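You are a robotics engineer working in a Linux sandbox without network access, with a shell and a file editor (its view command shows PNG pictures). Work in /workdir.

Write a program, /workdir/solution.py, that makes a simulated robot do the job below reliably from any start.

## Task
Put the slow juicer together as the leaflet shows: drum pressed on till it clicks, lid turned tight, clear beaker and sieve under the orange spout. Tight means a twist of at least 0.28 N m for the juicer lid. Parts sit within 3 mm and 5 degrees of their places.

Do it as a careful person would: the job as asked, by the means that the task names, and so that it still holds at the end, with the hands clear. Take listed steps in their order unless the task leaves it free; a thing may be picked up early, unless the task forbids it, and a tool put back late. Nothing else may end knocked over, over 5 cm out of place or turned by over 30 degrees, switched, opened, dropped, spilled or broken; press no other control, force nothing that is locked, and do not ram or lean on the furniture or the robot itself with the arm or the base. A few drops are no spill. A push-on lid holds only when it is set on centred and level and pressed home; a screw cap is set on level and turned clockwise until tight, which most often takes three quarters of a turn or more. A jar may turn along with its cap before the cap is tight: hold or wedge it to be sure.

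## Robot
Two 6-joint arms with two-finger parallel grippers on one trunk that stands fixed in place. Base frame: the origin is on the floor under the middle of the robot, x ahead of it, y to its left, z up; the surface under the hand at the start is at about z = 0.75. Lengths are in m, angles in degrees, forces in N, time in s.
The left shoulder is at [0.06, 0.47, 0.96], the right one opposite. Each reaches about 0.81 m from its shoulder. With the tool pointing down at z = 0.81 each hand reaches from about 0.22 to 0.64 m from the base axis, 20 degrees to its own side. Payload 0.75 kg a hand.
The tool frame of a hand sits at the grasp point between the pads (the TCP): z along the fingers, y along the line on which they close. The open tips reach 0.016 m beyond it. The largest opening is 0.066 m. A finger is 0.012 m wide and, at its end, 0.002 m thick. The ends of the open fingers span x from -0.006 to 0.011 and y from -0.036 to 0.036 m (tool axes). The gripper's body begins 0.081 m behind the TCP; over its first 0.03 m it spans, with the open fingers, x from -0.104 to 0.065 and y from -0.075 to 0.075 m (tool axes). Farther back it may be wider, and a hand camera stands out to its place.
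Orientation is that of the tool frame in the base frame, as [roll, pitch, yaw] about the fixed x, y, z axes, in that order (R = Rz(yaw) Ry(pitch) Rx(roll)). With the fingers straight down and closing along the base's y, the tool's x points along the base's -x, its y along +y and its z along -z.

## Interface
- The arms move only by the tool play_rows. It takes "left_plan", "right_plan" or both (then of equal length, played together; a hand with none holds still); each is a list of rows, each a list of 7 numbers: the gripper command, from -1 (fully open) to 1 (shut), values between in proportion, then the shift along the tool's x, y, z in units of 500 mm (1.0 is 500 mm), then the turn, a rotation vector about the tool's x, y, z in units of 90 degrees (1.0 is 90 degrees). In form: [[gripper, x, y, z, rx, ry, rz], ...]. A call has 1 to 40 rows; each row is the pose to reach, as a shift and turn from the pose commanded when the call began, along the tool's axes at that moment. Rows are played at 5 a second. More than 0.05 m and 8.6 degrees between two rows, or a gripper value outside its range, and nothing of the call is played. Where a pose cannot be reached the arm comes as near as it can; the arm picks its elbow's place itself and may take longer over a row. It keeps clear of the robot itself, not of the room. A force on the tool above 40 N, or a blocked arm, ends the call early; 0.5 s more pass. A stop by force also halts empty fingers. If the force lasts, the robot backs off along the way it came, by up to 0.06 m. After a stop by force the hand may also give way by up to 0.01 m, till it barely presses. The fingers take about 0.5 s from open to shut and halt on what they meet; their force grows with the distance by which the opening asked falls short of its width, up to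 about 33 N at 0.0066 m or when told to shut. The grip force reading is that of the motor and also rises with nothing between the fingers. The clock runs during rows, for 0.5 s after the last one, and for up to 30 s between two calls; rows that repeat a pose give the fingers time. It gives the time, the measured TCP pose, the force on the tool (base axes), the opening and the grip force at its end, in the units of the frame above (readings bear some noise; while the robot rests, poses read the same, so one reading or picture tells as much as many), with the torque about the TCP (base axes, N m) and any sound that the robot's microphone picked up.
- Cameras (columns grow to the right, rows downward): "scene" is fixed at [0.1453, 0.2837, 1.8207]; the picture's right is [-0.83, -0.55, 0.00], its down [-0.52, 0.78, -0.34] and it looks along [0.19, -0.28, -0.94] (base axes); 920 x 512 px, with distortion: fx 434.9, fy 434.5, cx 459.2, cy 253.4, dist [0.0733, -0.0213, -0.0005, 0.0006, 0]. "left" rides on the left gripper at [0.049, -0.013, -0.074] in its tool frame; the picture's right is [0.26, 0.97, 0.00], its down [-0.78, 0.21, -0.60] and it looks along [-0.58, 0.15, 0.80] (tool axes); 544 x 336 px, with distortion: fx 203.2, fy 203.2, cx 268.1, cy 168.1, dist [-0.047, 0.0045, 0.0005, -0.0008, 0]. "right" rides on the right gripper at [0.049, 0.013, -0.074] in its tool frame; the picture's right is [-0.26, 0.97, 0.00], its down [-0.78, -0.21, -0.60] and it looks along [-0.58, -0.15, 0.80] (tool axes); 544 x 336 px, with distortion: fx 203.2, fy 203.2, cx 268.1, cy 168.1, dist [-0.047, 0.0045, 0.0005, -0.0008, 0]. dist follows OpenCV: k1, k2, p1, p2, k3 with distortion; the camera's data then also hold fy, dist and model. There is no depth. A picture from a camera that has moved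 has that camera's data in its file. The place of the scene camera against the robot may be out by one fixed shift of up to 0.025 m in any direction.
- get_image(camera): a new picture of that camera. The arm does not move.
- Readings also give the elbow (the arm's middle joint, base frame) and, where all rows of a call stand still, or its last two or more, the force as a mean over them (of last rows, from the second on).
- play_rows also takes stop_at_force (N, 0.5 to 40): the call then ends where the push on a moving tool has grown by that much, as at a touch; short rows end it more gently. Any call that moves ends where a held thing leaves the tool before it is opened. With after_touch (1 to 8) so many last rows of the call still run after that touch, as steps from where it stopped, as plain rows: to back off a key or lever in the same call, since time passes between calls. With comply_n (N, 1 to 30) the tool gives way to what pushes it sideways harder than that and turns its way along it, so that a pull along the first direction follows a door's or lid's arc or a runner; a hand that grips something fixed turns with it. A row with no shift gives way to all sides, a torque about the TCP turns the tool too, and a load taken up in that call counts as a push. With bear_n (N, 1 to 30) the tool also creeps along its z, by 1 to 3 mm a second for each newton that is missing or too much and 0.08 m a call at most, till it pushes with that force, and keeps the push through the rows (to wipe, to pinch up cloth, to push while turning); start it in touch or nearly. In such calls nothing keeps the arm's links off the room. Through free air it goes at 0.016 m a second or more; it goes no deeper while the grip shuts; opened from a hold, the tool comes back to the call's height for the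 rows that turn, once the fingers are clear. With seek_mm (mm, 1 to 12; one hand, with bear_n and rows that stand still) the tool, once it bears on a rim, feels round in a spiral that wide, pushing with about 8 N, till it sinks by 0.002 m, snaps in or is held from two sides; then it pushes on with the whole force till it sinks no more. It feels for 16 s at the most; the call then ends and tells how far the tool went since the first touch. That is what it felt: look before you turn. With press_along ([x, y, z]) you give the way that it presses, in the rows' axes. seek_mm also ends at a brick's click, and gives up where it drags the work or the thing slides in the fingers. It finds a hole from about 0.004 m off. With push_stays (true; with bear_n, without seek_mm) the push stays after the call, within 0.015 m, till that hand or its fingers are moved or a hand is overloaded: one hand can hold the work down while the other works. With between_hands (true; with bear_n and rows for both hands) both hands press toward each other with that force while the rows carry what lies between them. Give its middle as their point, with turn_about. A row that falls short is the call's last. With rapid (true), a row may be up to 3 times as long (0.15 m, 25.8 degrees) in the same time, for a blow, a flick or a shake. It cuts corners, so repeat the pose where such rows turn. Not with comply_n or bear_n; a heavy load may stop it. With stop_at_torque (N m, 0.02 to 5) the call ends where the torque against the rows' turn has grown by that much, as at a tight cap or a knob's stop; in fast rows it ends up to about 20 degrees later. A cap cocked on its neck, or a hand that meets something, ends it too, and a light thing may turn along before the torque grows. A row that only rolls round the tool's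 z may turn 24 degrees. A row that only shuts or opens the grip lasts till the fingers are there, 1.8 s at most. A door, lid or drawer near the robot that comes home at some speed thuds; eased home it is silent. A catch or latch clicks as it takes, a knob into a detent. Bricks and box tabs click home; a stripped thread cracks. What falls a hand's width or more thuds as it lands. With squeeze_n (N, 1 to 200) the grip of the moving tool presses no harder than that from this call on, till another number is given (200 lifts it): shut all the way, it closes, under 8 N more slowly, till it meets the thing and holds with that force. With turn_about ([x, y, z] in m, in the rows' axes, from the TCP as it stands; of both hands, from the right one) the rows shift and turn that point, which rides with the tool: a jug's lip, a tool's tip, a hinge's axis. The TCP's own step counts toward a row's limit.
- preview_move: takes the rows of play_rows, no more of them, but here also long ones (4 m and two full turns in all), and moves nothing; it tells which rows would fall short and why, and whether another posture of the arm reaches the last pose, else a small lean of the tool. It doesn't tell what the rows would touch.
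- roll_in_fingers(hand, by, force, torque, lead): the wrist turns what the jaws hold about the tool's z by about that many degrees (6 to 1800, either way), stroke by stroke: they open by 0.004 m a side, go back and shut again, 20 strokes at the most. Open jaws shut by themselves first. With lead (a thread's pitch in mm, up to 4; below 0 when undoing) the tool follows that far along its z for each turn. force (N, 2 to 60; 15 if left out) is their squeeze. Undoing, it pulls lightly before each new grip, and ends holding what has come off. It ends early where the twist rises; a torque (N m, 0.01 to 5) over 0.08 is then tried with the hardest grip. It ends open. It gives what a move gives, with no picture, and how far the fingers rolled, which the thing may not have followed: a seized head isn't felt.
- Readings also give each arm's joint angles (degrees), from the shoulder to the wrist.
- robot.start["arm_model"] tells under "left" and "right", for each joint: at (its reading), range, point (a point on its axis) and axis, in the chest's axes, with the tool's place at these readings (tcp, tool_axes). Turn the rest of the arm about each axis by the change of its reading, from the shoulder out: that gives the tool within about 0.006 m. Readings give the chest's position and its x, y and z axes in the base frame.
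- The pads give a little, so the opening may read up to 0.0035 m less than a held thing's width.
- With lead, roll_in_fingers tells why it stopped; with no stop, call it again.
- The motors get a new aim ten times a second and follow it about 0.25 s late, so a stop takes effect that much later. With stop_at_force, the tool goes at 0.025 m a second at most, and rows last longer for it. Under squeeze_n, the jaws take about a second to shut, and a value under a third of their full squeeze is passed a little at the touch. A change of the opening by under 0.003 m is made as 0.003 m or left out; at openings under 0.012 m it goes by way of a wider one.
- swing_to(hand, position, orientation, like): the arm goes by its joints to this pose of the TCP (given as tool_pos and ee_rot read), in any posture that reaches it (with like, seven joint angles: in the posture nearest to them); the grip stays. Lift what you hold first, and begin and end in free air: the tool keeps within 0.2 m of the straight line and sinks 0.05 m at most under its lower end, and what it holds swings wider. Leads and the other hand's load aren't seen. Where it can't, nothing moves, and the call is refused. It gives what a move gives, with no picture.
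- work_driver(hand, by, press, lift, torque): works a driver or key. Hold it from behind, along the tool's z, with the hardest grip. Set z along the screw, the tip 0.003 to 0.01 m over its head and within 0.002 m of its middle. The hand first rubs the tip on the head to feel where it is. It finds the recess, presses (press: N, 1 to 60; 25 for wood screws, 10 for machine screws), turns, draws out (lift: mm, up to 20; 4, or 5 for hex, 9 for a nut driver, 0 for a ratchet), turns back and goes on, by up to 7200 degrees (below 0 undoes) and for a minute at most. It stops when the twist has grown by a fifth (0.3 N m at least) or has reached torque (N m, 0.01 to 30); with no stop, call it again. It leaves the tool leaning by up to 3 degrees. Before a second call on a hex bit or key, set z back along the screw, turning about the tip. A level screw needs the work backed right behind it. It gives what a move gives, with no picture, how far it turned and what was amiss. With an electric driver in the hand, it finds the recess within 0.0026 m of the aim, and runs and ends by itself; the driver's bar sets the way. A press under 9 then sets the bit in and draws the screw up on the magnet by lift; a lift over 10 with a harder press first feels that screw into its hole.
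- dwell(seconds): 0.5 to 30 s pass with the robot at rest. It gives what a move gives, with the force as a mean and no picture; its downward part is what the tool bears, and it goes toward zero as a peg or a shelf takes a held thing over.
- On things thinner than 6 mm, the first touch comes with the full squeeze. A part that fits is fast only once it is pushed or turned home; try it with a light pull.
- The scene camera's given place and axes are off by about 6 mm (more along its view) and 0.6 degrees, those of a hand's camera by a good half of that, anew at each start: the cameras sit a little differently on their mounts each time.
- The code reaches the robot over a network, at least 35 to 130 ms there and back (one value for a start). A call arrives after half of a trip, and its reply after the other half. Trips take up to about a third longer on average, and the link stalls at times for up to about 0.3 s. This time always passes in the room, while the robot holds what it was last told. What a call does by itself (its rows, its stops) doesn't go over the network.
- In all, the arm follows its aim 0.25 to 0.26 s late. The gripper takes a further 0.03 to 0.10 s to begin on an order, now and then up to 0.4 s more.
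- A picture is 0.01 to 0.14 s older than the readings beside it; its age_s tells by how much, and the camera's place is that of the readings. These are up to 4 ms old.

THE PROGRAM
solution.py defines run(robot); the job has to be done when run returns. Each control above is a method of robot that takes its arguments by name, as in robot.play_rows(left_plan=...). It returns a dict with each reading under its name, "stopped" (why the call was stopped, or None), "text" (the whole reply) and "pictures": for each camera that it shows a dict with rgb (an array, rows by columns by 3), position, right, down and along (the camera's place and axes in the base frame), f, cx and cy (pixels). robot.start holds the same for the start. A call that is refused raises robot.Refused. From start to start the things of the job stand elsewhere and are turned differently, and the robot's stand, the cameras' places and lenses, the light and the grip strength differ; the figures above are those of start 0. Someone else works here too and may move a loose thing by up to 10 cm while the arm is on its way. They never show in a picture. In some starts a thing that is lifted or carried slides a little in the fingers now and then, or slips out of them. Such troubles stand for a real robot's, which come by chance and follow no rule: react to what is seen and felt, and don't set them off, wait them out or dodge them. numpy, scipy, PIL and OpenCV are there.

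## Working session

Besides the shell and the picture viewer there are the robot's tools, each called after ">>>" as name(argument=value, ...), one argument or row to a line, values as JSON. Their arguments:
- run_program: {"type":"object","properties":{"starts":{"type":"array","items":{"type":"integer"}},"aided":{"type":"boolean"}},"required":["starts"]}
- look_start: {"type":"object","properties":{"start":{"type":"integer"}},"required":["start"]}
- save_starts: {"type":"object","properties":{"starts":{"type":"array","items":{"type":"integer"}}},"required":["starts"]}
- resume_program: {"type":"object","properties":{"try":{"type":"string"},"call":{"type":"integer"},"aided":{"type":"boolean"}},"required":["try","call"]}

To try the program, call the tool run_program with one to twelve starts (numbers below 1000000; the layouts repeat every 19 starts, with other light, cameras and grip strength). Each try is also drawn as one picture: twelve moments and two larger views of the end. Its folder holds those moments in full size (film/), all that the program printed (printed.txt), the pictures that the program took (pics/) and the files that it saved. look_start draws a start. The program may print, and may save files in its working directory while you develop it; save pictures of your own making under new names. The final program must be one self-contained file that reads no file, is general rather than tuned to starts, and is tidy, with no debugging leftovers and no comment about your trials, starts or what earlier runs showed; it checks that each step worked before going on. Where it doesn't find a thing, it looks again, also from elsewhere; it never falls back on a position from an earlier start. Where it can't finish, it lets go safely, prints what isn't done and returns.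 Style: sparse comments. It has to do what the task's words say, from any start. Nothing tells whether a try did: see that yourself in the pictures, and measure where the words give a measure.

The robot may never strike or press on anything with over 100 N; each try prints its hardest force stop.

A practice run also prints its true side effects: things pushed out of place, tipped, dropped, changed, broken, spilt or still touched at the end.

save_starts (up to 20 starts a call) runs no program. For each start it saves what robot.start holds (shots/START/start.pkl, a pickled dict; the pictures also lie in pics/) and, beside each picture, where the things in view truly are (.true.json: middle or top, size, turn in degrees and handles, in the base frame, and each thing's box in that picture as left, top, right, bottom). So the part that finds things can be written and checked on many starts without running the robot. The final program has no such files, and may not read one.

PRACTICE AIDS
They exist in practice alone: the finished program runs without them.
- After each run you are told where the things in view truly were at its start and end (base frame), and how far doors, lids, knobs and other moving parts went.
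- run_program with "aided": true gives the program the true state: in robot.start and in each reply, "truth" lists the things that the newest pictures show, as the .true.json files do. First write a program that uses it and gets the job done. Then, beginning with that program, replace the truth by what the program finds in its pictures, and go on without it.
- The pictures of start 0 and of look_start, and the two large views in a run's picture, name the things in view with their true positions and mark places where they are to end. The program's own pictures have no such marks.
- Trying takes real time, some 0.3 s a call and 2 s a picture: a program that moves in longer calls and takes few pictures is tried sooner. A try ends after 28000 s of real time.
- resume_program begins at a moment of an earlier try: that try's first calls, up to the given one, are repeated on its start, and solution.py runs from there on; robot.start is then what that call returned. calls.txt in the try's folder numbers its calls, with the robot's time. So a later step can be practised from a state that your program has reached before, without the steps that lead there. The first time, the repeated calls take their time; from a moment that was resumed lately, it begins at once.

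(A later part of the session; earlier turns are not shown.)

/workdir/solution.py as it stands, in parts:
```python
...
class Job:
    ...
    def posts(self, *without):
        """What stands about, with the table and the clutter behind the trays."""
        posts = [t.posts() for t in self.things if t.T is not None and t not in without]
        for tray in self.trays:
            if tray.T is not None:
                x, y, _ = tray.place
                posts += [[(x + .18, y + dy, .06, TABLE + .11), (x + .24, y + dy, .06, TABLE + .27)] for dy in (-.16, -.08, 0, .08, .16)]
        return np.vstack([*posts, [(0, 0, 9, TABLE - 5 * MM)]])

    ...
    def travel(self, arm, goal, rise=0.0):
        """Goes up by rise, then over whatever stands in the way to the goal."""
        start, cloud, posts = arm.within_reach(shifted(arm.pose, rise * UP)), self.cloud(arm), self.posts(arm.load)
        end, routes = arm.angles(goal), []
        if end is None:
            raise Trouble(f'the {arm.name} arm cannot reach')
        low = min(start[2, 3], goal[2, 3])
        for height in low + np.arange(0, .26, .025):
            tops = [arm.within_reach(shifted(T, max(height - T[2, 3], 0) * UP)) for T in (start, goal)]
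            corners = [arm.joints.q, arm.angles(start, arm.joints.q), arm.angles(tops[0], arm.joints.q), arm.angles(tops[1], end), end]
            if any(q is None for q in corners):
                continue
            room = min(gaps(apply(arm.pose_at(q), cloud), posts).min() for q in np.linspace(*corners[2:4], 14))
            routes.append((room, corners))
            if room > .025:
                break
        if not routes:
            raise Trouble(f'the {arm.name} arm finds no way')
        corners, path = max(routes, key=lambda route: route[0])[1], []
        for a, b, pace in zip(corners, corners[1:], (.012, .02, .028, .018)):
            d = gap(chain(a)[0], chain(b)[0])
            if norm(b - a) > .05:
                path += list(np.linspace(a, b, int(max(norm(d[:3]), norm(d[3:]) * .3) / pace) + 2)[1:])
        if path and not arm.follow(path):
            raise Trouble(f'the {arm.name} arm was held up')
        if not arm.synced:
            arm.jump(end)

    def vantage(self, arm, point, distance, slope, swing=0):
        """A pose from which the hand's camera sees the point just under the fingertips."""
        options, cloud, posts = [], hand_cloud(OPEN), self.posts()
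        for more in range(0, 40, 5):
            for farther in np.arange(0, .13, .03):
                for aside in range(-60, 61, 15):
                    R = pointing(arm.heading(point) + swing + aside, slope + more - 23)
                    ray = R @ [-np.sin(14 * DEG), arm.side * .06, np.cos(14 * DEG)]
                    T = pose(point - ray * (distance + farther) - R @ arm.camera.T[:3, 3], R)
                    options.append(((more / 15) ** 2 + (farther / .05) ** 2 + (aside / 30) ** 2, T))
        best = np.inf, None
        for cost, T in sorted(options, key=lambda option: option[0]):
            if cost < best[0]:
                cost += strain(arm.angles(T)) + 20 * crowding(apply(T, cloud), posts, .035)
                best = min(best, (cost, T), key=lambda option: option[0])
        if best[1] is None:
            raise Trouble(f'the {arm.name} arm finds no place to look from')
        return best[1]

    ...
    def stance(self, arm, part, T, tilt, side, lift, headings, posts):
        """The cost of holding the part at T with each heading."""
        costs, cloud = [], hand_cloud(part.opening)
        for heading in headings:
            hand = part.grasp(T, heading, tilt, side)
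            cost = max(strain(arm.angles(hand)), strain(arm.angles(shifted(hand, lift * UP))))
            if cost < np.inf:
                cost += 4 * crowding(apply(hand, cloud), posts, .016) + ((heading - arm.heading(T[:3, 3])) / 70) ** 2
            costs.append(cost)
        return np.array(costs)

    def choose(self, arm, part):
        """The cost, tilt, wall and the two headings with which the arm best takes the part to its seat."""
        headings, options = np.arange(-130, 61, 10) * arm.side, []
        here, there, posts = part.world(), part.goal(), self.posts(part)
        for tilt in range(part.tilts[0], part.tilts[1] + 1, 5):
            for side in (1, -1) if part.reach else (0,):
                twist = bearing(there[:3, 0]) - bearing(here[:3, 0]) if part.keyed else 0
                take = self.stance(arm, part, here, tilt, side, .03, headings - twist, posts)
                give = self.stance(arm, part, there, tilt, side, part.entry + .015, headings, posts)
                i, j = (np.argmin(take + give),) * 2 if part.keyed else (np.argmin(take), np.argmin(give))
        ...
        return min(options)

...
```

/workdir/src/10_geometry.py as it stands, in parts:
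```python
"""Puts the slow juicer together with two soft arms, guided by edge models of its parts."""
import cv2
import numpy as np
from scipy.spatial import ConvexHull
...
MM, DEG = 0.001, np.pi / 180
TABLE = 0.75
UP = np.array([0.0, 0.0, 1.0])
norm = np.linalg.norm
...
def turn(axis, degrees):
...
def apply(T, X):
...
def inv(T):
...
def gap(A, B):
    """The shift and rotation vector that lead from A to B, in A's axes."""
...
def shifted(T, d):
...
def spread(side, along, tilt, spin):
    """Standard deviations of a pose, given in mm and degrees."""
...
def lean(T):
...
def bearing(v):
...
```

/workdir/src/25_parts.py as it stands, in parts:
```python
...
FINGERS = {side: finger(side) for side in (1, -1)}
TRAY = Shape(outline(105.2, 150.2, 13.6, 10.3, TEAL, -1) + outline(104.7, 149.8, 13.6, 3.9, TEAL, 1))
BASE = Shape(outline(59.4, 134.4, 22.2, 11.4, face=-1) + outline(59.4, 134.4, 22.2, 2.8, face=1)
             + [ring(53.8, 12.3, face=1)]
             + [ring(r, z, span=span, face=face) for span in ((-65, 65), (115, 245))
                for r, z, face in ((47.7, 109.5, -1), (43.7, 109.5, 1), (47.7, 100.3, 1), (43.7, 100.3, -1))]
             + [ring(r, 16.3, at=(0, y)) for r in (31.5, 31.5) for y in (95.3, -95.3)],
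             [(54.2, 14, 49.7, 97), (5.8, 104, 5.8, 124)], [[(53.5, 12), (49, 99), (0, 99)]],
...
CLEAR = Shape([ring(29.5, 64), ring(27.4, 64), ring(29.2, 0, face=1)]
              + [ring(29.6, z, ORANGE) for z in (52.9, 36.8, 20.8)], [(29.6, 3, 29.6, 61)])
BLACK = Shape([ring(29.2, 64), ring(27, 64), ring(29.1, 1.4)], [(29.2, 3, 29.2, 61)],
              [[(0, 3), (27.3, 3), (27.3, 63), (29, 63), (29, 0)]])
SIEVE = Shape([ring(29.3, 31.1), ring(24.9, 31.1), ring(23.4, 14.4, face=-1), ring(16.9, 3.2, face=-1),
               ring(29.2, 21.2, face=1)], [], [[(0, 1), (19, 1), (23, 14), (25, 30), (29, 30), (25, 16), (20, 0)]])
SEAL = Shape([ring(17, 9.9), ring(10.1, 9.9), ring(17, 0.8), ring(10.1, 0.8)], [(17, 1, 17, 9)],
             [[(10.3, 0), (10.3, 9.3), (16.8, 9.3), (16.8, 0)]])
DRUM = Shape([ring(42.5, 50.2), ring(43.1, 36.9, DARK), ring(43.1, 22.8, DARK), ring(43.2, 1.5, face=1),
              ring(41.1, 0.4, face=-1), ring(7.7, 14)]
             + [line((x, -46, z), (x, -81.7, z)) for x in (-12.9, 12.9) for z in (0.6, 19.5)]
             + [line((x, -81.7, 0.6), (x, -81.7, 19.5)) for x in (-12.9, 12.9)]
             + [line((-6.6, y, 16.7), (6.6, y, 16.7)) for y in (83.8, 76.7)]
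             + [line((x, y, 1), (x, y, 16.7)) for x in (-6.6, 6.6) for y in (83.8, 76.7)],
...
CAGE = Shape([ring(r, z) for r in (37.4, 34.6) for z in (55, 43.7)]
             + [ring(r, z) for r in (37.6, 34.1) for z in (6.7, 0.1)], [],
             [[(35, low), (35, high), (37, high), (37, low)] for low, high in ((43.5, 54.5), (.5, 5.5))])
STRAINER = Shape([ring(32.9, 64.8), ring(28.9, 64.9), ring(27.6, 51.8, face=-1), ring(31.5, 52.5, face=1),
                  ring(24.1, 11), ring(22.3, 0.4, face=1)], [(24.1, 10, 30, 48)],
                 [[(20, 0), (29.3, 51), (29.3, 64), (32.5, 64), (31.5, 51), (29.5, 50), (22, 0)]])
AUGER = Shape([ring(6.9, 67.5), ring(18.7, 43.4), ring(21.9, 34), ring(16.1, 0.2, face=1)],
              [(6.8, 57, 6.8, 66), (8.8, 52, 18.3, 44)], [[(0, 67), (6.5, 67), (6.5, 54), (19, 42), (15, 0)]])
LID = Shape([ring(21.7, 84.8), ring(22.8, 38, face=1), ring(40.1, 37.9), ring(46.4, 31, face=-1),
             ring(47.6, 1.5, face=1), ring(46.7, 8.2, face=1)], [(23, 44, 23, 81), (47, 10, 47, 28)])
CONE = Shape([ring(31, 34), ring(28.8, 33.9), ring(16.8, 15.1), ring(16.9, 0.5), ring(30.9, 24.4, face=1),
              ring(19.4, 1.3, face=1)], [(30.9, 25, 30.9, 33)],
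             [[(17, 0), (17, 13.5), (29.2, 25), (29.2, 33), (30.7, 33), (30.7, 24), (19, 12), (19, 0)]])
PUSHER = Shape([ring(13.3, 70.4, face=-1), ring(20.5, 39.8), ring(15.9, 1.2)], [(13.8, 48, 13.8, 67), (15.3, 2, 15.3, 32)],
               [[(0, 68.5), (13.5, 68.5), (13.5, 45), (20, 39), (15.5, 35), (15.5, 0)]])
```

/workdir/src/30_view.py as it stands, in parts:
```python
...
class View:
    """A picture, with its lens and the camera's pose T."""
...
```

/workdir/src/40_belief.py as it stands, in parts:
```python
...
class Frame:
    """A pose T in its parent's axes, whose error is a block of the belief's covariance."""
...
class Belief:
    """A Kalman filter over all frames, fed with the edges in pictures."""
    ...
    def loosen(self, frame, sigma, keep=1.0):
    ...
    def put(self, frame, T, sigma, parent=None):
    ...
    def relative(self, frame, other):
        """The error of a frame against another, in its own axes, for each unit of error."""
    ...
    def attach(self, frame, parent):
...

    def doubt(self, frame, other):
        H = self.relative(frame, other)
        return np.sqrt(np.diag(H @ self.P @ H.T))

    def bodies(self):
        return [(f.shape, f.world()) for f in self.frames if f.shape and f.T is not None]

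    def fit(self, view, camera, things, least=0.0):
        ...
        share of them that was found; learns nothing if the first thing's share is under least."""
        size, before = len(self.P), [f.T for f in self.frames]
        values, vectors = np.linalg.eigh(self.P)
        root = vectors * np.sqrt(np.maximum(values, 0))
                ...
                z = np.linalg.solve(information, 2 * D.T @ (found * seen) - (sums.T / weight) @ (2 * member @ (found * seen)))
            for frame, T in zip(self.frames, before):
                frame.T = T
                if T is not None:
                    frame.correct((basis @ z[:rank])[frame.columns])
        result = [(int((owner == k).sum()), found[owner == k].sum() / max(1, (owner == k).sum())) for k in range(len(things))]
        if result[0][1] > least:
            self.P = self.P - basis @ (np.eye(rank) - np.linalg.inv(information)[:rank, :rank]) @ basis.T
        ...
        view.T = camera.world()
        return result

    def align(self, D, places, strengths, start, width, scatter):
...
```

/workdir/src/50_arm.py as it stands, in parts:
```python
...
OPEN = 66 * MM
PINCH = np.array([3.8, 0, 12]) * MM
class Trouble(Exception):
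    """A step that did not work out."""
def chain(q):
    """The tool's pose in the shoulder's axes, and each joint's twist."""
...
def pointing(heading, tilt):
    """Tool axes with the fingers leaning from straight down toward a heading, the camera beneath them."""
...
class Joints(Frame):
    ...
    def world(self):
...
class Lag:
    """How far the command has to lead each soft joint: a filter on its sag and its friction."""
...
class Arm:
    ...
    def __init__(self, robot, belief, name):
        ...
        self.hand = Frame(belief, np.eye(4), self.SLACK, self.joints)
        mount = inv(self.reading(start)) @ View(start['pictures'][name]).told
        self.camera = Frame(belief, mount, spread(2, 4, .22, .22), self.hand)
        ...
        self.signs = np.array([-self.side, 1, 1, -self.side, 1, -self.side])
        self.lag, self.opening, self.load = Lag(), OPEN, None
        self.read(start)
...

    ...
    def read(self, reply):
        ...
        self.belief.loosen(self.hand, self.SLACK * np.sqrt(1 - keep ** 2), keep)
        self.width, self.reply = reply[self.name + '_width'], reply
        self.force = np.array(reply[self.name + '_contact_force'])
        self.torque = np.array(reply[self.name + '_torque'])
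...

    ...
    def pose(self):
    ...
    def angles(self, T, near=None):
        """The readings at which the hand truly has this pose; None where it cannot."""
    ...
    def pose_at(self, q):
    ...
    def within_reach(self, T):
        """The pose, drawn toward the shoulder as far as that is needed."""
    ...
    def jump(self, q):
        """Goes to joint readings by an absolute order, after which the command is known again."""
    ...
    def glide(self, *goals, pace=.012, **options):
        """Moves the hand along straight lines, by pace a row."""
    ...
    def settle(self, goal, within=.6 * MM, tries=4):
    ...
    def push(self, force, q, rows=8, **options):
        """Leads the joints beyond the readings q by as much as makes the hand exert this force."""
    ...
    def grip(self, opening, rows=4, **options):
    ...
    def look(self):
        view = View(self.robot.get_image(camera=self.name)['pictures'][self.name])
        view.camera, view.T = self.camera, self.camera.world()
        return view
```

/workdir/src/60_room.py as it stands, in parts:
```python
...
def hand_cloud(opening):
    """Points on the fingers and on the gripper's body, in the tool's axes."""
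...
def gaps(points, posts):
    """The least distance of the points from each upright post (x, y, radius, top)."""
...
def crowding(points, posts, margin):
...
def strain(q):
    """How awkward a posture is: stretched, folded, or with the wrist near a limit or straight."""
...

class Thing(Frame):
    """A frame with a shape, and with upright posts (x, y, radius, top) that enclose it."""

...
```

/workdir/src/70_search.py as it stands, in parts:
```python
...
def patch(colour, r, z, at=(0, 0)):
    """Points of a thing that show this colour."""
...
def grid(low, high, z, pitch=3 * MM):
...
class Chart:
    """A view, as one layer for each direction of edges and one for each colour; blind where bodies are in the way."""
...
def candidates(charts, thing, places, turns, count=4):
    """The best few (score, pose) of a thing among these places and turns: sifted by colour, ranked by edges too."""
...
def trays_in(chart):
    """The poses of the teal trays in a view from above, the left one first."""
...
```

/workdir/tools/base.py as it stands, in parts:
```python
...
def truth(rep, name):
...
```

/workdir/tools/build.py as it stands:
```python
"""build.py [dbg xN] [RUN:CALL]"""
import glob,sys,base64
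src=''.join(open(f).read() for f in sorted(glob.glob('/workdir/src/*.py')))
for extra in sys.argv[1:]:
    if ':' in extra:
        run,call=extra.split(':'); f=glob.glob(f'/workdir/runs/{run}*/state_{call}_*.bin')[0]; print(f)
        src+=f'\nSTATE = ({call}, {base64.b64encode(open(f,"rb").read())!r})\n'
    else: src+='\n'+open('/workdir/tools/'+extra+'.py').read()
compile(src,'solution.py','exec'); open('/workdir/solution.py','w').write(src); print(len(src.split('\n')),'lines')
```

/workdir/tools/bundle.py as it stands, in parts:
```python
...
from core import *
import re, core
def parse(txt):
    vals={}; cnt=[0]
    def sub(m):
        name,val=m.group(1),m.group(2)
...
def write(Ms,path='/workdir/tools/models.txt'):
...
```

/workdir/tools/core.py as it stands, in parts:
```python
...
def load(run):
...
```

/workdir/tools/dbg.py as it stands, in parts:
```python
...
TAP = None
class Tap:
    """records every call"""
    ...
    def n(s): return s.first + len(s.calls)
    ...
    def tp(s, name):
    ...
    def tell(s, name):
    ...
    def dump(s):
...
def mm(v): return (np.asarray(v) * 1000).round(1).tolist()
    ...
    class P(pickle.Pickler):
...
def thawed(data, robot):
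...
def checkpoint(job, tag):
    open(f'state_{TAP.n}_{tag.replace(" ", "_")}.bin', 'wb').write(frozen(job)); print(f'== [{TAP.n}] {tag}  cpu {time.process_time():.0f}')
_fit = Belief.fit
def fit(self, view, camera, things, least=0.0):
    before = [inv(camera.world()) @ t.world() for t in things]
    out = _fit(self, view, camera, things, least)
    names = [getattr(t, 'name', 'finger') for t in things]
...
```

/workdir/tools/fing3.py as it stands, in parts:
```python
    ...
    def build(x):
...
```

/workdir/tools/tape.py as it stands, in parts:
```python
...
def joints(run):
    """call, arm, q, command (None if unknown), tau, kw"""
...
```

```bash
cd /workdir && python3 - <<'EOF'
s=open('src/40_belief.py').read()
s=s.replace('''    def bodies(self):''','''    def state(self):
        return self.P.copy(), [f.T for f in self.frames]

    def restore(self, state):
        self.P = state[0].copy()
        for frame, T in zip(self.frames, state[1]):
            frame.T = T

    def bodies(self):''')
s=s.replace('''    def doubt(self, frame, other):
        H = self.relative(frame, other)
        return np.sqrt(np.diag(H @ self.P @ H.T))

''','')
s=s.replace("size, before = len(self.P), [f.T for f in self.frames]","before = self.state()")
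s=s.replace('''            for frame, T in zip(self.frames, before):
                frame.T = T
                if T is not None:
                    frame.correct''','''            self.restore(before)
            for frame in self.frames:
                if frame.T is not None:
                    frame.correct''')
s=s.replace('''            for frame, T in zip(self.frames, before):
                frame.T = T
        view.T''','''            self.restore(before)
        view.T''')
s=s.replace('''    def fit(self, view, camera, things, least=0.0):
        """Aligns the things' edges with the picture. Gives each thing's count of edge points and the
        share of them that was found; learns nothing if the first thing's share is under least."""''','''    def fit(self, view, camera, things, least=0.0):
        """Aligns the things' edges with the picture. Gives the share of each thing's edges that was found;
        learns nothing if the first thing's share is under least."""''')
s=s.replace('''        result = [(int((owner == k).sum()), found[owner == k].sum() / max(1, (owner == k).sum())) for k in range(len(things))]
        if result[0][1] > least:''','''        shares = [found[owner == k].sum() / max(20, (owner == k).sum()) for k in range(len(things))]
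        if shares[0] > least:''').replace("        return result\n","        return shares\n")
open('src/40_belief.py','w').write(s)

s=open('src/50_arm.py').read()
s=s.replace("self.lag, self.opening, self.load = Lag(), OPEN, None","self.lag, self.opening, self.load, self.snaps = Lag(), OPEN, None, 0")
s=s.replace("        self.width, self.reply = reply[self.name + '_width'], reply\n","        self.width = reply[self.name + '_width']\n        self.snaps += len(re.findall(r'heard:.*(snap|click)', reply['text']))\n")
s=s.replace('''        view.camera, view.T = self.camera, self.camera.world()''','''        view.T = self.camera.world()''')
open('src/50_arm.py','w').write(s)
s=open('src/10_geometry.py').read()
s=s.replace("import cv2\n","import re\n\nimport cv2\n")
s+='''

def level(T, z):
    return pose([*T[:2, 3], z], turn('z', bearing(T[:3, 0])))


def drawn_back(T, distance):
    return shifted(T, -distance * T[:3, 2])


def facing(T):
    return bearing(np.cross(T[:3, 1], UP))
'''
open('src/10_geometry.py','w').write(s)

s=open('src/60_room.py').read()
s=s[:s.index('class Thing(Frame)')].rstrip()+'\n'
open('src/60_room.py','w').write(s)
EOF
cat > src/75_things.py <<'EOF'


# ---------------------------------------------------------------- the juicer (sizes in mm)

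class Thing(Frame):
    """A frame with a shape, patches of colour, and upright posts (x, y, radius, top) that enclose it."""

    def __init__(self, belief, name, shape, patches, posts):
        super().__init__(belief, None, np.zeros(6), None, shape)
        self.name, self.patches, self.bulk = name, patches, np.array(posts, float) * MM
        self.height = self.bulk[:, 3].max()

    @property
    def place(self):
        return self.world()[:3, 3]

    def posts(self):
        tops = apply(self.world(), self.bulk[:, [0, 1, 3]])
        return np.c_[tops[:, :2], self.bulk[:, 2], tops[:, 2]]

    def cloud(self):
        a = np.arange(12) * 30 * DEG
        return np.array([(x + r * c, y + r * s, z) for x, y, r, top in self.bulk for z in (0, top)
                         for c, s in zip(np.cos(a), np.sin(a))])


class Part(Thing):
    """A part with its seat on its host. It meets the host at entry above the seat, the fit is close from gate on,
    and it comes down to rest; one with play is let go just above that. It is held at height hold,
    across its middle or by a wall that lies reach from it."""

    def __init__(self, belief, name, shape, patches, posts, host, seat, entry, gate, hold, width,
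                 reach=0, rest=0, tilts=(20, 45), squeeze=200, keyed=False, play=False):
        super().__init__(belief, name, shape, patches, posts)
        self.host, self.seat, self.tilts, self.squeeze = host, np.array(seat) * MM, tilts, squeeze
        self.entry, self.gate, self.rest = entry * MM, gate * MM, rest * MM
        self.hold, self.width, self.reach = hold * MM, width * MM, reach * MM
        self.opening = min(self.width + 20 * MM, OPEN)
        self.keyed, self.play, self.fitted = keyed, play, False
        self.home = self.heading = None

    def goal(self, above=0.0):
        return self.host.world() @ pose(self.seat + above * UP)

    def offset(self):
        """How far it is beside its seat, how far above it, and how much it leans."""
        D = inv(self.goal()) @ self.world()
        return norm(D[:2, 3]), D[2, 3], lean(D)

    def grasp(self, T, heading, tilt, side):
        R = pointing(heading, tilt)
        return pose(apply(T, self.hold * UP) + side * self.reach * R[:, 1] - R @ PINCH, R)


def juicer(b):
    """The base, and the parts in the leaflet's order."""
    base = Thing(b, 'base', BASE, [patch('ivory', 25, 85), patch('dark', 20, 11, (0, 105)), patch('dark', 20, 11, (0, -105))],
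                 [(0, 0, 54, 110), (0, 0, 7, 127), (0, 90, 60, 17), (0, -90, 60, 17)])
    clear = Part(b, 'clear beaker', CLEAR, [patch('glass', 18, 40)], [(0, 0, 30, 64)],
                 base, (0, 94, 12), entry=5, gate=5, hold=44, width=59)
    black = Part(b, 'black beaker', BLACK, [patch('black', 18, 50)], [(0, 0, 30, 64)],
                 base, (0, -94, 12), entry=5, gate=5, hold=44, width=58)
    sieve = Part(b, 'sieve', SIEVE, [patch('steel', 26, 24)], [(0, 0, 30, 31)],
                 clear, (0, 0, 42), entry=22, gate=10, hold=27.5, width=58)
    drum = Part(b, 'drum', DRUM, [patch('dark', 6, 10, (0, -62)), patch('orange', 2, 9, (0, 81)), patch('glass', 28, 25)],
                [(0, 0, 43, 50), (0, -55, 16, 20), (0, -72, 16, 20), (0, 55, 9, 17), (0, 77, 9, 17)],
                base, (0, 0, 100), entry=26, gate=10, hold=36, width=2.5, reach=41.8, rest=1, keyed=True)
    seal = Part(b, 'seal', SEAL, [patch('orange', 13.5, 7)], [(0, 0, 17, 10)],
                drum, (0, 0, 5), entry=36, gate=21, hold=7.5, width=33, tilts=(5, 40), squeeze=5, play=True)
    cage = Part(b, 'cage', CAGE, [patch('green', 36, 50)], [(0, 0, 38, 55)],
                drum, (0, 0, 5), entry=45, gate=8, hold=51, width=3, reach=36, play=True)
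    strainer = Part(b, 'strainer', STRAINER, [patch('dark', 31, 60)], [(0, 0, 33, 65)],
                    drum, (0, 0, 5), entry=55, gate=10, hold=60.5, width=3.5, reach=31, play=True)
    auger = Part(b, 'auger', AUGER, [patch('brown', 10, 32)], [(0, 0, 22, 45), (0, 0, 8, 68)],
                 drum, (0, 0, 15), entry=55, gate=11, hold=62, width=13.5, tilts=(20, 50))
    lid = Part(b, 'lid', LID, [patch('glass', 30, 25)], [(0, 0, 47, 38), (0, 0, 23, 85)],
               drum, (0, 0, 40), entry=42, gate=10, hold=66, width=46, rest=3, tilts=(35, 55))
    cone = Part(b, 'feed cone', CONE, [patch('cream', 25, 22)], [(0, 0, 31, 34)],
                lid, (0, 0, 72), entry=13, gate=13, hold=30, width=61, tilts=(25, 55), squeeze=9)
    pusher = Part(b, 'pusher', PUSHER, [patch('dark', 9, 40)], [(0, 0, 21, 45), (0, 0, 14, 71)],
                  cone, (0, 0, -23), entry=57, gate=38, hold=60, width=27, tilts=(30, 60))
    return base, [clear, black, sieve, drum, seal, cage, strainer, auger, lid, cone, pusher]
EOF
cat > src/80_job.py <<'EOF'


# ---------------------------------------------------------------- the job

class Job:
    def __init__(self, robot):
        self.robot, self.belief = robot, Belief()
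        self.arms = [Arm(robot, self.belief, name) for name in ('left', 'right')]
        self.room = Frame(self.belief, np.eye(4), np.zeros(6))
        self.trays = [Thing(self.belief, side + ' tray', TRAY, [], [(0, 0, 1, 10)]) for side in ('left', 'right')]
        self.base, self.parts = juicer(self.belief)
        self.drum, self.seal, self.auger, self.lid = (self.parts[k] for k in (3, 4, 7, 8))
        self.things = [*self.trays, self.base, *self.parts]

    # ---- moving

    def other(self, arm):
        return self.arms[arm is self.arms[0]]

    def nearer(self, point):
        return min(self.arms, key=lambda arm: norm(arm.shoulder - point))

    def posts(self, *without):
        """What stands about, with the table and the clutter behind the trays."""
        posts = [t.posts() for t in self.things if t.T is not None and t not in without]
        for tray in self.trays:
            x, y, _ = tray.place
            posts += [[(x + .18, y + dy, .06, TABLE + .11), (x + .24, y + dy, .06, TABLE + .27)] for dy in (-.16, -.08, 0, .08, .16)]
        return np.vstack([*posts, [(0, 0, 9, TABLE - 5 * MM)]])

    def cloud(self, arm):
        points = hand_cloud(arm.width)
        return np.vstack([points, apply(arm.load.T, arm.load.cloud())]) if arm.load else points

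    def travel(self, arm, goal):
        """Goes to the goal, over whatever stands in the way."""
        start, cloud, posts = arm.pose, self.cloud(arm), self.posts(arm.load)
        end, routes = arm.angles(goal), []
        if end is None:
            raise Trouble(f'the {arm.name} arm cannot reach')
        for height in min(start[2, 3], goal[2, 3]) + np.arange(0, .31, .025):
            tops = [arm.within_reach(shifted(T, max(height - T[2, 3], 0) * UP)) for T in (start, goal)]
            corners = [arm.joints.q, arm.angles(tops[0], arm.joints.q), arm.angles(tops[1], end), end]
            if any(q is None for q in corners):
                continue
            room = min(gaps(apply(arm.pose_at(q), cloud), posts).min() for q in np.linspace(*corners[1:3], 20))
            routes.append((room, corners))
            if room > .025:
                break
        if not routes:
            raise Trouble(f'the {arm.name} arm finds no way')
        corners, path = max(routes, key=lambda route: route[0])[1], []
        for a, b, pace in zip(corners, corners[1:], (.018, .028, .018)):
            d = gap(chain(a)[0], chain(b)[0])
            if norm(b - a) > .05:
                path += list(np.linspace(a, b, int(max(norm(d[:3]), norm(d[3:]) * .3) / pace) + 2)[1:])
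        if path and not arm.follow(path):
            raise Trouble(f'the {arm.name} arm was held up')
        if not arm.synced:
            arm.jump(end)

    def vantage(self, arm, point, distance, slope, swing=0):
        """A pose from which the hand's camera sees the point just under the fingertips."""
        options, cloud, posts = [], hand_cloud(OPEN), self.posts()
        for more in range(0, 40, 5):
            for farther in np.arange(0, .13, .03):
                for aside in range(-60, 61, 15):
                    R = pointing(arm.heading(point) + swing + aside, slope + more - 23)
                    ray = R @ [-np.sin(17 * DEG), arm.side * .06, np.cos(17 * DEG)]
                    T = pose(point - ray * (distance + farther) - R @ arm.camera.T[:3, 3], R)
                    options.append(((more / 15) ** 2 + (farther / .05) ** 2 + (aside / 30) ** 2, T))
        best = np.inf, None
        for cost, T in sorted(options, key=lambda option: option[0]):
            if cost < best[0]:
                cost += strain(arm.angles(T)) + 20 * crowding(apply(T, cloud), posts, .035)
                best = min(best, (cost, T), key=lambda option: option[0])
        if best[1] is None:
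            raise Trouble(f'the {arm.name} arm finds no place to look from')
        return best[1]

    def park(self, arm, x=.26):
        q = arm.angles(pose([x, arm.side * .48, 1.1], pointing(0, 0)))
        if self.base.T is None:
            arm.jump(q)
        elif norm(q - arm.joints.q) > 5:
            self.travel(arm, arm.pose_at(q))

    def use(self, arm):
        self.park(self.other(arm))
        return arm

    # ---- seeing

    def assembly(self):
        return [self.base, *(part for part in self.parts if part.fitted)]

    def see(self, arm, things, doubts, least):
        """Fits the first thing, with the others, under each doubt about its pose in turn and keeps the best fit."""
        view, start, trials = arm.look(), self.belief.state(), []
        for k, doubt in enumerate(doubts):
            self.belief.restore(start)
            self.belief.loosen(things[0], doubt)
            trials.append((self.belief.fit(view, arm.camera, things)[0] - .05 * k, self.belief.state()))
        share, state = max(trials, key=lambda trial: trial[0])
        self.belief.restore(state if share > least else start)
        return share > least

    def overview(self):
        """Finds the base and the trays in the scene camera, whose error they share."""
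        for x in (.26, .19, .33):
            for arm in self.arms:
                self.park(arm, x)
            chart = Chart(View(self.robot.get_image(camera='scene')['pictures']['scene']))
            trays = trays_in(chart)
            bases = candidates([chart], self.base, grid((.25, -.3), (.8, .3), TABLE, 4 * MM),
                               [turn('z', angle) for angle in range(-45, 46, 3)])
            if len(trays) == 2 and bases and bases[0][0] > .38:
                self.belief.put(self.room, np.eye(4), spread(16, 0, 0, .6))
                for thing, T in zip((*self.trays, self.base), (*trays, bases[0][1])):
                    self.belief.put(thing, T, spread(5, .5, .1, 1.5), self.room)
                return
        raise Trouble('the base and the trays were not found')

    def floor(self, places):
        """The places, each at the height of what bears it."""
        places = places * [1, 1, 0] + TABLE * UP
        for thing, size, height in ((self.trays[0], (.1, .145), 4), (self.trays[1], (.1, .145), 4), (self.base, (.06, .135), 12)):
            places[(abs(apply(inv(thing.world()), places)[:, :2]) < size).all(1), 2] += height * MM
        return places

    def survey(self, arm, middle, size, parts):
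        """Looks for the parts about a point, from three sides."""
        mark, charts = min((*self.trays, self.base), key=lambda thing: norm(thing.place - middle)), []
        self.use(arm).opening = OPEN
        for aside, distance, slope, swing in ((0, .31, 15, 0), (.05, .27, 35, 15), (-.05, .27, 40, -35)):
            self.travel(arm, self.vantage(arm, middle + [-.02, arm.side * aside, .02], distance, slope, arm.side * swing))
            view = arm.look()
            self.belief.fit(view, arm.camera, arm.fingers, .3)
            self.belief.fit(view, arm.camera, [mark], .22)
            charts.append((Chart(view, [(f.shape, f.world()) for f in arm.fingers]), inv(mark.world()) @ view.T))
        for chart, T in charts:
            chart.view.T = mark.world() @ T
        places, found = self.floor(grid(middle[:2] - size, middle[:2] + size, 0)), []
        for part in parts:
            turns = [turn('z', angle) for angle in range(0, 360, 6 if part.keyed else 360)]
            found += [(score, part, T) for score, T in candidates([chart for chart, _ in charts], part, places, turns)]
        for score, part, T in sorted(found, key=lambda item: -item[0]):
            taken = np.vstack([t.posts()[:1] for t in self.things if t.T is not None])
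            if score > .27 and part.T is None and (norm(taken[2:, :2] - T[:2, 3], axis=1) > taken[2:, 2] + .7 * part.bulk[0, 2]).all():
                self.belief.put(part, inv(mark.world()) @ T, spread(2.5, .7, .3, 4), mark)
                self.belief.attach(part, None)
                part.home = T

    def missing(self):
        return [part for part in self.parts if part.T is None]

    def find_all(self):
        self.overview()
        for arm, tray in zip(self.arms, self.trays):
            self.survey(arm, tray.place, (.115, .16), self.missing())

    def seek(self, part):
        """Looks for a part where it last was, then all about the trays and the base."""
        spots = [] if part.home is None else [part.home[:3, 3]]
        spots += [thing.place + [0, dy, 0] for thing in (*self.trays, self.base) for dy in (-.09, .09)]
        for spot in spots:
            self.survey(self.nearer(spot), spot, (.17, .17), self.missing())
            if part.T is not None:
                return
        raise Trouble('it was not found')

    # ---- the base

    def view_base(self, arm):
        self.use(arm).opening = OPEN
        for slope, swing in ((45, 0), (55, -30)):
            self.travel(arm, self.vantage(arm, self.base.place + .06 * UP, .22, slope, arm.side * swing))
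            if not self.see(arm, self.assembly(), (spread(1, .1, .05, .5), spread(10, .1, .05, 6)), .45):
                raise Trouble('the base is not where it was')

    def pull(self, arm, goal):
        """Pinches the front of the base's collar and slides the base to the goal."""
        base, options = self.base, []
        for swing in range(60, 91, 5):
            for tilt in range(30, 66, 5):
                R = pointing(bearing(base.world()[:3, 0]) - arm.side * swing, tilt)
                T = pose(.107 * UP - arm.side * .0457 * R[:, 1] - R @ PINCH, R)
                cost = sum(strain(arm.angles(shifted(T, p))) for p in (base.place + .02 * UP, goal))
                options.append((3 * cost + (90 - swing) / 25 + (tilt - 30) / 25, T))
        hold = min(options, key=lambda option: option[0])[1]
        arm.opening = 24 * MM
        self.travel(arm, drawn_back(shifted(hold, base.place), .045))
        if not self.see(arm, [base], (spread(.5, .1, .05, .3), spread(8, .1, .05, 5)), .45):
            raise Trouble('the base is not where it was')
        arm.glide(shifted(hold, base.place), pace=.006)
        arm.settle(shifted(hold, base.place), 1.5 * MM, 3)
        arm.grip(0, 5)
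        self.belief.attach(base, arm.hand)
        start, way, lead = shifted(arm.pose, 3 * MM * UP), goal - base.place, np.zeros(3)
        shares = [0, 0, 0, *np.linspace(0, 1, int(norm(way) / .025) + 2), 1]
        for before, share in zip(shares, shares[1:]):
            path = [arm.angles(shifted(start, s * way + lead), arm.joints.q) for s in np.linspace(before, share, 5)[[1, 2, 3, 4, 4]]]
            if arm.width < 2 * MM or lean(base.world()) > 8 or any(q is None for q in path):
                break
            if not arm.play([q + arm.lag.lead(q, 0) for q in path]):
                break
            lead = np.clip(lead + (start[:3, 3] + share * way - arm.pose[:3, 3]) * [.6, .6, 1.2], -.03, .03)
            self.see(arm, [base], [spread(1, 1, 1, 1)], .3)
        self.belief.attach(base, None)
        arm.glide(shifted(arm.pose, -3 * MM * UP), free=False)
        arm.grip(24 * MM)
        self.belief.put(base, level(base.world(), TABLE), spread(4, .3, .1, 3))
        arm.glide(arm.within_reach(drawn_back(arm.pose, .05)))

    def bring_base(self):
        """Draws the base forward between the trays, till both hands can work over it."""
        for _ in range(4):
            try:
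                arm = self.nearer(self.base.place)
                self.view_base(arm)
                middle = np.mean([tray.place for tray in self.trays], axis=0)
                easy = arm.shoulder[0] + np.sqrt(max(.565 ** 2 - (abs(arm.shoulder[1]) + abs(middle[1])) ** 2, .25 ** 2))
                goal = np.array([max(middle[0] - .035, easy), middle[1], TABLE])
                if self.base.place[0] < goal[0] + .018:
                    return self.view_base(self.other(arm))
                self.pull(arm, goal)
            except Trouble as trouble:
                print(f'Base: {trouble}; looking again.')
                self.overview()
        raise Trouble('the base could not be brought within reach')

    # ---- holding

    def stance(self, arm, part, T, tilt, side, lift, headings, posts):
        """The cost of holding the part at T with each heading."""
        costs, cloud = [], hand_cloud(part.opening)
        for heading in headings:
            hand = part.grasp(T, heading, tilt, side)
            cost = max(strain(arm.angles(hand)), strain(arm.angles(shifted(hand, lift * UP))))
            if cost < np.inf:
                cost += 4 * crowding(apply(hand, cloud), posts, .016) + ((heading - arm.heading(T[:3, 3])) / 70) ** 2
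            costs.append(cost)
        return np.array(costs)

    def choose(self, arm, part):
        """The cost, tilt, wall and the two headings with which the arm best takes the part to its seat."""
        headings, options = np.arange(-130, 61, 10) * arm.side, []
        here, there, posts = part.world(), part.goal(), self.posts(part)
        about = self.posts(part, self.drum, self.base) if part is self.seal else posts
        for tilt in range(part.tilts[0], part.tilts[1] + 1, 5):
            for side in (1, -1) if part.reach else (0,):
                twist = bearing(there[:3, 0]) - bearing(here[:3, 0]) if part.keyed else 0
                take = self.stance(arm, part, here, tilt, side, .03, headings - twist, posts)
                give = self.stance(arm, part, there, tilt, side, part.entry + .012, headings, about)
                i, j = (np.argmin(take + give),) * 2 if part.keyed else (np.argmin(take), np.argmin(give))
                options.append((take[i] + give[j] + (tilt - part.tilts[0]) / 15, tilt, side, headings[i] - twist, headings[j]))
        return min(options)

    def carrying(self, arm, T, heading=None):
        """The hand's pose that gives the held part the pose T; a round part is turned to suit the heading."""
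        part = arm.load
        hand, heading = T @ inv(part.T), part.heading if heading is None else heading
        return hand if part.keyed else T @ pose(R=turn('z', heading - facing(hand))) @ inv(part.T)

    def close(self, arm, part):
        arm.grip(0, 6 if part.squeeze > 10 else 14, squeeze_n=part.squeeze)
        if not max(part.width - 7 * MM, 1.2 * MM) < arm.width < part.width + 3 * MM:
            raise Trouble('the fingers did not close on it')
        arm.load = part
        self.belief.attach(part, arm.hand)

    def open(self, arm, opening):
        part, arm.load = arm.load, None
        self.belief.attach(part, None)
        arm.grip(opening, squeeze_n=200)

    def fetch(self, part, least):
        if part.T is None:
            self.seek(part)
        arm = self.nearer(part.place) if abs(part.place[1] - self.base.place[1]) > .05 else None
        arm = self.use(arm or min(self.arms, key=lambda a: self.choose(a, part)))
        cost, tilt, side, heading, part.heading = self.choose(arm, part)
        if cost == np.inf:
            raise Trouble('it is out of reach')

        def grasp(back=0.0):
            return drawn_back(part.grasp(part.world(), heading, tilt, side), back)

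        def check():
            if not self.see(arm, [part], (spread(.5, .3, .2, 1), spread(7, .3, .2, 8)), least):
                part.T = None
                raise Trouble('it is not where it was')

        arm.opening = OPEN
        self.travel(arm, grasp(.075))
        check()
        arm.opening = part.opening
        clearance = (part.height - part.hold + 14 * MM) / np.cos(tilt * DEG)
        arm.glide(grasp(clearance))
        check()
        arm.settle(grasp(clearance - 3 * MM), 1 * MM, 3)
        arm.glide(grasp(), pace=.005)
        arm.settle(grasp(), 1 * MM, 3)
        part.home = part.world()
        self.close(arm, part)
        arm.glide(arm.within_reach(shifted(arm.pose, .025 * UP)), pace=.005)
        self.belief.loosen(part, spread(1, .7, 1.5, 1.5))
        self.watch(arm)
        return arm

    def watch(self, arm, *others):
        """Sees how the part lies in the fingers, and against the others."""
        part = arm.load
        if arm.width < max(part.width / 2, 1 * MM):
            raise Trouble('it slipped out of the fingers')
        if not self.see(arm, [part, *others], (spread(.4, .4, .5, .5), spread(3, 3, 5, 4)), .3):
            raise Trouble('it is not seen in the fingers')

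    # ---- fitting

    def deepest(self, arm, part):
        """How near to its seat a part that is held inside the drum comes before the fingers meet the rim."""
        cloud = hand_cloud(part.width + 6 * MM)
        for height in np.arange(2, 40) * MM:
            points = apply(inv(self.drum.world()) @ self.carrying(arm, part.goal(height)), cloud)
            if (norm(points[points[:, 2] < self.drum.height + 3 * MM, :2], axis=1) < 40.5 * MM).all():
                break
        return height

    def lower(self, arm, part):
        """Carries the part over its seat and brings it down; where it catches, it is lifted and aimed anew."""
        def at(height, aside=(0, 0)):
            return self.carrying(arm, shifted(part.goal(height), np.array([*aside, 0]) * MM))

        self.belief.loosen(self.base, spread(.7, .05, .02, .4))
        self.travel(arm, arm.within_reach(drawn_back(at(part.entry + .012), .02)))
        self.watch(arm, *self.assembly())
        end = self.deepest(arm, part) if part is self.seal else part.rest + (2.5 if part.play else -3) * MM
        start = max(part.gate, end) + 5 * MM
        if part.entry > start:
            arm.glide(at(part.entry + .008), pace=.006)
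            self.watch(arm, *self.assembly())
            arm.settle(at(part.entry + .004), 1.2 * MM, 3)
        for aside in ((0, 0), (0, 0), (1.3, 0), (-1.3, 0), (0, 1.3), (0, -1.3)):
            self.descend(arm, part, lambda height: at(height, aside), start)
            self.watch(arm, *self.assembly())
            arm.settle(at(start - 1 * MM, aside), .7 * MM, 4)
            self.descend(arm, part, lambda height: at(height, aside), end)
            if part.offset()[1] < max(end, part.rest) + 3.5 * MM:
                break
            start = part.offset()[1] + 5 * MM
        else:
            raise Trouble('it catches on its way down')
        if part.play:
            self.watch(arm, *self.assembly())
            arm.settle(at(end), .9 * MM, 5)

    def descend(self, arm, part, at, end):
        """Goes to a height over the seat in short steps, and no farther than it gets."""
        start = part.offset()[1]
        for height in np.linspace(start, end, int(abs(start - end) / .009) + 2)[1:]:
            arm.glide(at(height), pace=.003, free=height > part.gate + 3 * MM)
            if part.offset()[1] > height + 6 * MM:
                break
        if part.offset()[1] > max(end, part.rest) + 3 * MM:
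            arm.glide(at(max(end, part.offset()[1] - 7 * MM)), pace=.003, free=False)

    def leave(self, arm, part):
        """Lets go, draws back, and sees whether the part sits in its place."""
        self.open(arm, min(part.width + (8 if part is self.seal else 14) * MM, OPEN))
        part.T = None
        arm.glide(arm.within_reach(drawn_back(arm.pose, part.height - part.hold + .03)), pace=.006)
        return self.seated(arm, part)

    def seated(self, arm, part):
        arm.grip(OPEN, 2)
        self.belief.put(part, pose(part.seat), spread(1, .7, .7, 2), part.host)
        part.home = part.goal()
        if not self.see(arm, [part, *self.assembly()], (spread(.3, .3, .3, .3), spread(3, 5, 5, 4)), .33):
            part.T = None
            raise Trouble('it is not seen in its place')
        aside, above, leaning = part.offset()
        return aside < 2.4 * MM and abs(above) < 2.7 * MM and leaning < 3.5

    def press(self):
        """Wedges the open fingers into the drum's mouth and pushes till it clicks."""
        drum = self.drum
        arm = self.use(self.nearer(drum.place))

        def at(height, tilt):
            R = pointing(arm.heading(drum.place), tilt)
            return pose(drum.place + (drum.height + height) * UP - R[:, 0] * PINCH[0], R)

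        tilt = min(range(5, 41, 5), key=lambda t: strain(arm.angles(at(.03, t))) + t / 40)
        arm.opening = OPEN
        self.travel(arm, arm.within_reach(at(.05, tilt)))
        self.see(arm, self.assembly(), [spread(.5, .05, .02, .3)], .3)
        arm.settle(at(.024, tilt), 1.2 * MM)
        arm.glide(at(0, tilt), pace=.003, free=False)
        q = arm.joints.q
        for force in range(15, 71, 5):
            if self.clicked() or not arm.push(-force * UP, q) or arm.force[2] > 37:
                break
        arm.glide(arm.within_reach(at(.04, tilt)), pace=.006, free=False)
        if not self.clicked():
            raise Trouble('it did not click')

    def clicked(self):
        return any(arm.snaps for arm in self.arms)

    def screw(self, arm):
        """Turns the lid clockwise, stroke by stroke, till the twist stays well over what is asked."""
        lid, twists, ahead = self.lid, [], arm.heading(self.lid.place)
        tilt, heading = 180 - lean(arm.pose), facing(arm.pose)
        headings = [h for h in ahead + np.arange(-45, 46, 5) if strain(arm.angles(lid.grasp(lid.goal(), h, tilt, 0))) < 1]
        for _ in range(8):
            while headings and heading - 7.5 >= headings[0]:
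                T = lid.goal(lid.offset()[1] - 2 * MM)
                path = [arm.angles(self.carrying(arm, T, heading - part), arm.joints.q) for part in (2.5, 5, 7.5, 7.5, 7.5)]
                if any(q is None for q in path):
                    break
                way, heading = np.sign(path[-1] - path[0]) * (abs(path[-1] - path[0]) > .2), heading - 7.5
                if not arm.play([q + arm.lag.lead(q, way) for q in path]):
                    raise Trouble('the turn was cut short')
                twists.append((arm.torque + np.cross(arm.pose[:3, 3] - lid.place, arm.force))[2])
                if len(twists) > 2 and (min(twists[-2:]) > .7 or min(twists[-3:]) > .52):
                    arm.glide(arm.pose, free=False)
                    return print(f'The lid is tight: {np.mean(twists[-2:]):.2f} N m after {7.5 * len(twists):.0f} degrees.')
            self.open(arm, OPEN)
            self.belief.put(lid, pose(lid.seat + 1.5 * MM * UP), spread(.4, 1.5, .4, 1), lid.host)
            arm.glide(*(lid.grasp(lid.world(), h, tilt, 0) for h in np.linspace(heading, headings[-1], 9)), pace=.02)
            heading = headings[-1]
            self.see(arm, [lid, *self.assembly()], [spread(.2, .2, .2, .2)], .3)
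            arm.settle(lid.grasp(lid.world(), heading, tilt, 0), 1 * MM, 3)
            self.close(arm, lid)
        raise Trouble('it does not come tight')

    def recover(self):
        """Frees the hands after a trouble; a part that is still held stays held."""
        for arm in self.arms:
            part = arm.load
            if part and arm.width < max(part.width / 2, 1 * MM):
                part.home, part.T, arm.load = level(part.world(), TABLE), None, None
            if not arm.load and arm.opening < OPEN:
                arm.grip(min(arm.width + 20 * MM, OPEN), squeeze_n=200)
            if arm.pose[2, 3] < 1.05:
                arm.glide(arm.within_reach(shifted(drawn_back(arm.pose, 0 if arm.load else .03), .03 * UP)), pace=.006)

    def mount(self, part):
        for attempt in range(6):
            try:
                if not part.fitted:
                    arm = next((a for a in self.arms if a.load), None) or self.fetch(part, .5 - .04 * attempt)
                    self.lower(arm, part)
                    if part is self.lid:
                        self.screw(arm)
                    if not self.leave(arm, part):
                        self.belief.attach(part, None)
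                        raise Trouble('it does not sit right')
                    part.fitted = True
                if part is self.drum:
                    self.press()
                return
            except Trouble as trouble:
                print(f'{part.name.capitalize()}: {trouble}; trying again.')
                self.recover()
        raise Trouble(f'the {part.name} could not be fitted')

    def work(self):
        self.find_all()
        self.bring_base()
        for part in self.parts:
            self.mount(part)
        for arm in self.arms:
            self.park(arm)


def run(robot):
    job = Job(robot)
    try:
        job.work()
        print('The juicer is put together.')
    except (Trouble, robot.Refused) as trouble:
        print(f'Stopped: {trouble}. Not fitted: ' + ', '.join(part.name for part in job.parts if not part.fitted))
EOF
python3 - <<'EOF'
s=open('/workdir/tools/dbg.py').read()
i=s.index('_fit = Belief.fit')
s=s[:i]+'''import builtins
LOG = []
def print(*a, **k):
    LOG.append(f'[{TAP.n}] ' + ' '.join(map(str, a)))
_fit = Belief.fit
def fit(self, view, camera, things, least=0.0):
    before = [inv(camera.world()) @ t.world() for t in things]
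    out = _fit(self, view, camera, things, least)
    names = [getattr(t, 'name', 'finger') for t in things]
    TAP.log.append(('fit', getattr(view, 'n', None), names, out, camera.world(), [(getattr(f, 'name', None) or ('F1' if f.shape is FINGERS[1] else 'F-1'), f.world()) for f in self.frames if f.shape and f.T is not None]))
    if names[0] != 'finger': print('   fit', '; '.join(f'{n[:6]} {s:.2f} d{norm((inv(camera.world()) @ t.world())[:3, 3] - B[:3, 3]) * 1000:.1f}' for n, s, t, B in zip(names, out, things, before) if s > 0 or n == names[0]))
    return out
Belief.fit = fit
_look = Arm.look
def look(self):
    v = _look(self); v.n = TAP.n; TAP.log.append(('look', v.n, self.name, self.joints.q, self.width, {k: TAP.truth[k] for k in TAP.fresh})); return v
Arm.look = look
_follow = Arm.follow
def follow(self, path, free=True, **o):
    q0 = self.joints.q; x = self.lag.x.copy(); r = _follow(self, path, free, **o)
    miss = chain(self.joints.q)[0][:3, 3] - chain(path[-1])[0][:3, 3]
    TAP.log.append(('move', TAP.n, self.name, q0, np.array(path), self.joints.q, x, free, self.force, self.load and self.load.name))
    p = self.load; off = ' off ' + str(mm(gap(p.goal(), p.world())[:3])) if p and p.offset()[0] < .01 else ''
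    print('     move', self.name[0], len(path), 'by', mm(chain(path[-1])[0][:3, 3] - chain(q0)[0][:3, 3]), 'miss', mm(miss), 'F', self.force.tolist(), 'w', mm(self.width), off)
    return r
Arm.follow = follow
_play = Arm.play
def play(self, commands, **o):
    r = _play(self, commands, **o)
    if sys._getframe(1).f_code.co_name in ('push', 'screw', 'pull'): print('     play', self.name[0], sys._getframe(1).f_code.co_name, mm(self.pose[:3, 3]), 'F', self.force.tolist(), 'T', self.torque.tolist(), 'w', mm(self.width))
    return r
Arm.play = play
def rel(job, part):
    t = TAP
    if part.T is None: return part.name + ' unknown'
    s = f'{part.name} belief {mm(gap(part.goal(), part.world())[:3])} {part.offset()[2]:.1f}'
    if part.name in t.fresh and 'base' in t.truth:
        seat = sum(p.seat for p in [part] + [h for h in (part.host, getattr(part.host, 'host', 0), getattr(getattr(part.host, 'host', 0), 'host', 0)) if isinstance(h, Part)])
        s += f" true {mm(apply(inv(t.tp('base')), t.tp(part.name)[:3, 3]) - seat)} {t.truth[part.name]['tilt']} yaw {t.truth[part.name]['yaw'] - t.truth['base']['yaw']}"
    return s
def wrap(name, after=None, before=None):
    f = getattr(Job, name)
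    def g(job, *a, **k):
        if before: before(job, *a)
        r = f(job, *a, **k)
        if after: after(job, r, *a)
        return r
    setattr(Job, name, g)
wrap('choose', lambda job, r, arm, part: print('  choose', part.name, arm.name, np.round(r, 1).tolist()))
wrap('seated', lambda job, r, arm, part: print('  SEATED' if r else '  NOT SEATED', rel(job, part)))
wrap('lower', lambda job, r, arm, part: print('  lowered', rel(job, part)))
wrap('watch', lambda job, r, arm, *o: o and print('    watch', rel(job, arm.load)))
wrap('close', lambda job, r, arm, part: print('  held', mm(arm.width)))
wrap('survey', lambda job, r, *a: print('  survey: missing', [p.name for p in job.missing()]))
wrap('view_base', lambda job, r, *a: print('  base at', job.base.place, round(bearing(job.base.world()[:3, 0]), 1), TAP.tell('base')))
wrap('mount', None, lambda job, part: checkpoint(job, 'before ' + part.name))
wrap('bring_base', None, lambda job: checkpoint(job, 'found'))
import sys
STATE = None
_run = run
def resume(job, tag):
    if tag == 'found': job.bring_base()
    for part in job.parts:
        if not part.fitted: job.mount(part)
    for arm in job.arms: job.park(arm)
def run(robot):
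    tap = Tap(robot)
    try:
        if STATE: tap.first = STATE[0]; resume(thawed(base64.b64decode(STATE[1]), tap), STATE[2])
        else: _run(tap)
    except Exception: print('CRASH', traceback.format_exc())
    tap.dump(); open('log.txt', 'w').write('\\n'.join(LOG) + '\\n')
    builtins.print('\\n'.join(l[:200] for l in LOG if not l.split('] ', 1)[1].startswith((' ', '=='))))
'''
open('/workdir/tools/dbg.py','w').write(s)
s=open('/workdir/tools/build.py').read()
s=s.replace('''read())!r})\\n\'''','''read())!r}, {f.split("_")[-1][:-4]!r})\\n\'''')
open('/workdir/tools/build.py','w').write(s)
EOF
cat tools/build.py | tail -5; python3 tools/build.py dbg
```

```text
    if ':' in extra:
        run,call=extra.split(':'); f=glob.glob(f'/workdir/runs/{run}*/state_{call}_*.bin')[0]; print(f)
        src+=f'\nSTATE = ({call}, {base64.b64encode(open(f,"rb").read())!r}, {f.split("_")[-1][:-4]!r})\n'
    else: src+='\n'+open('/workdir/tools/'+extra+'.py').read()
compile(src,'solution.py','exec'); open('/workdir/solution.py','w').write(src); print(len(src.split('\n')),'lines')
1497 lines
```

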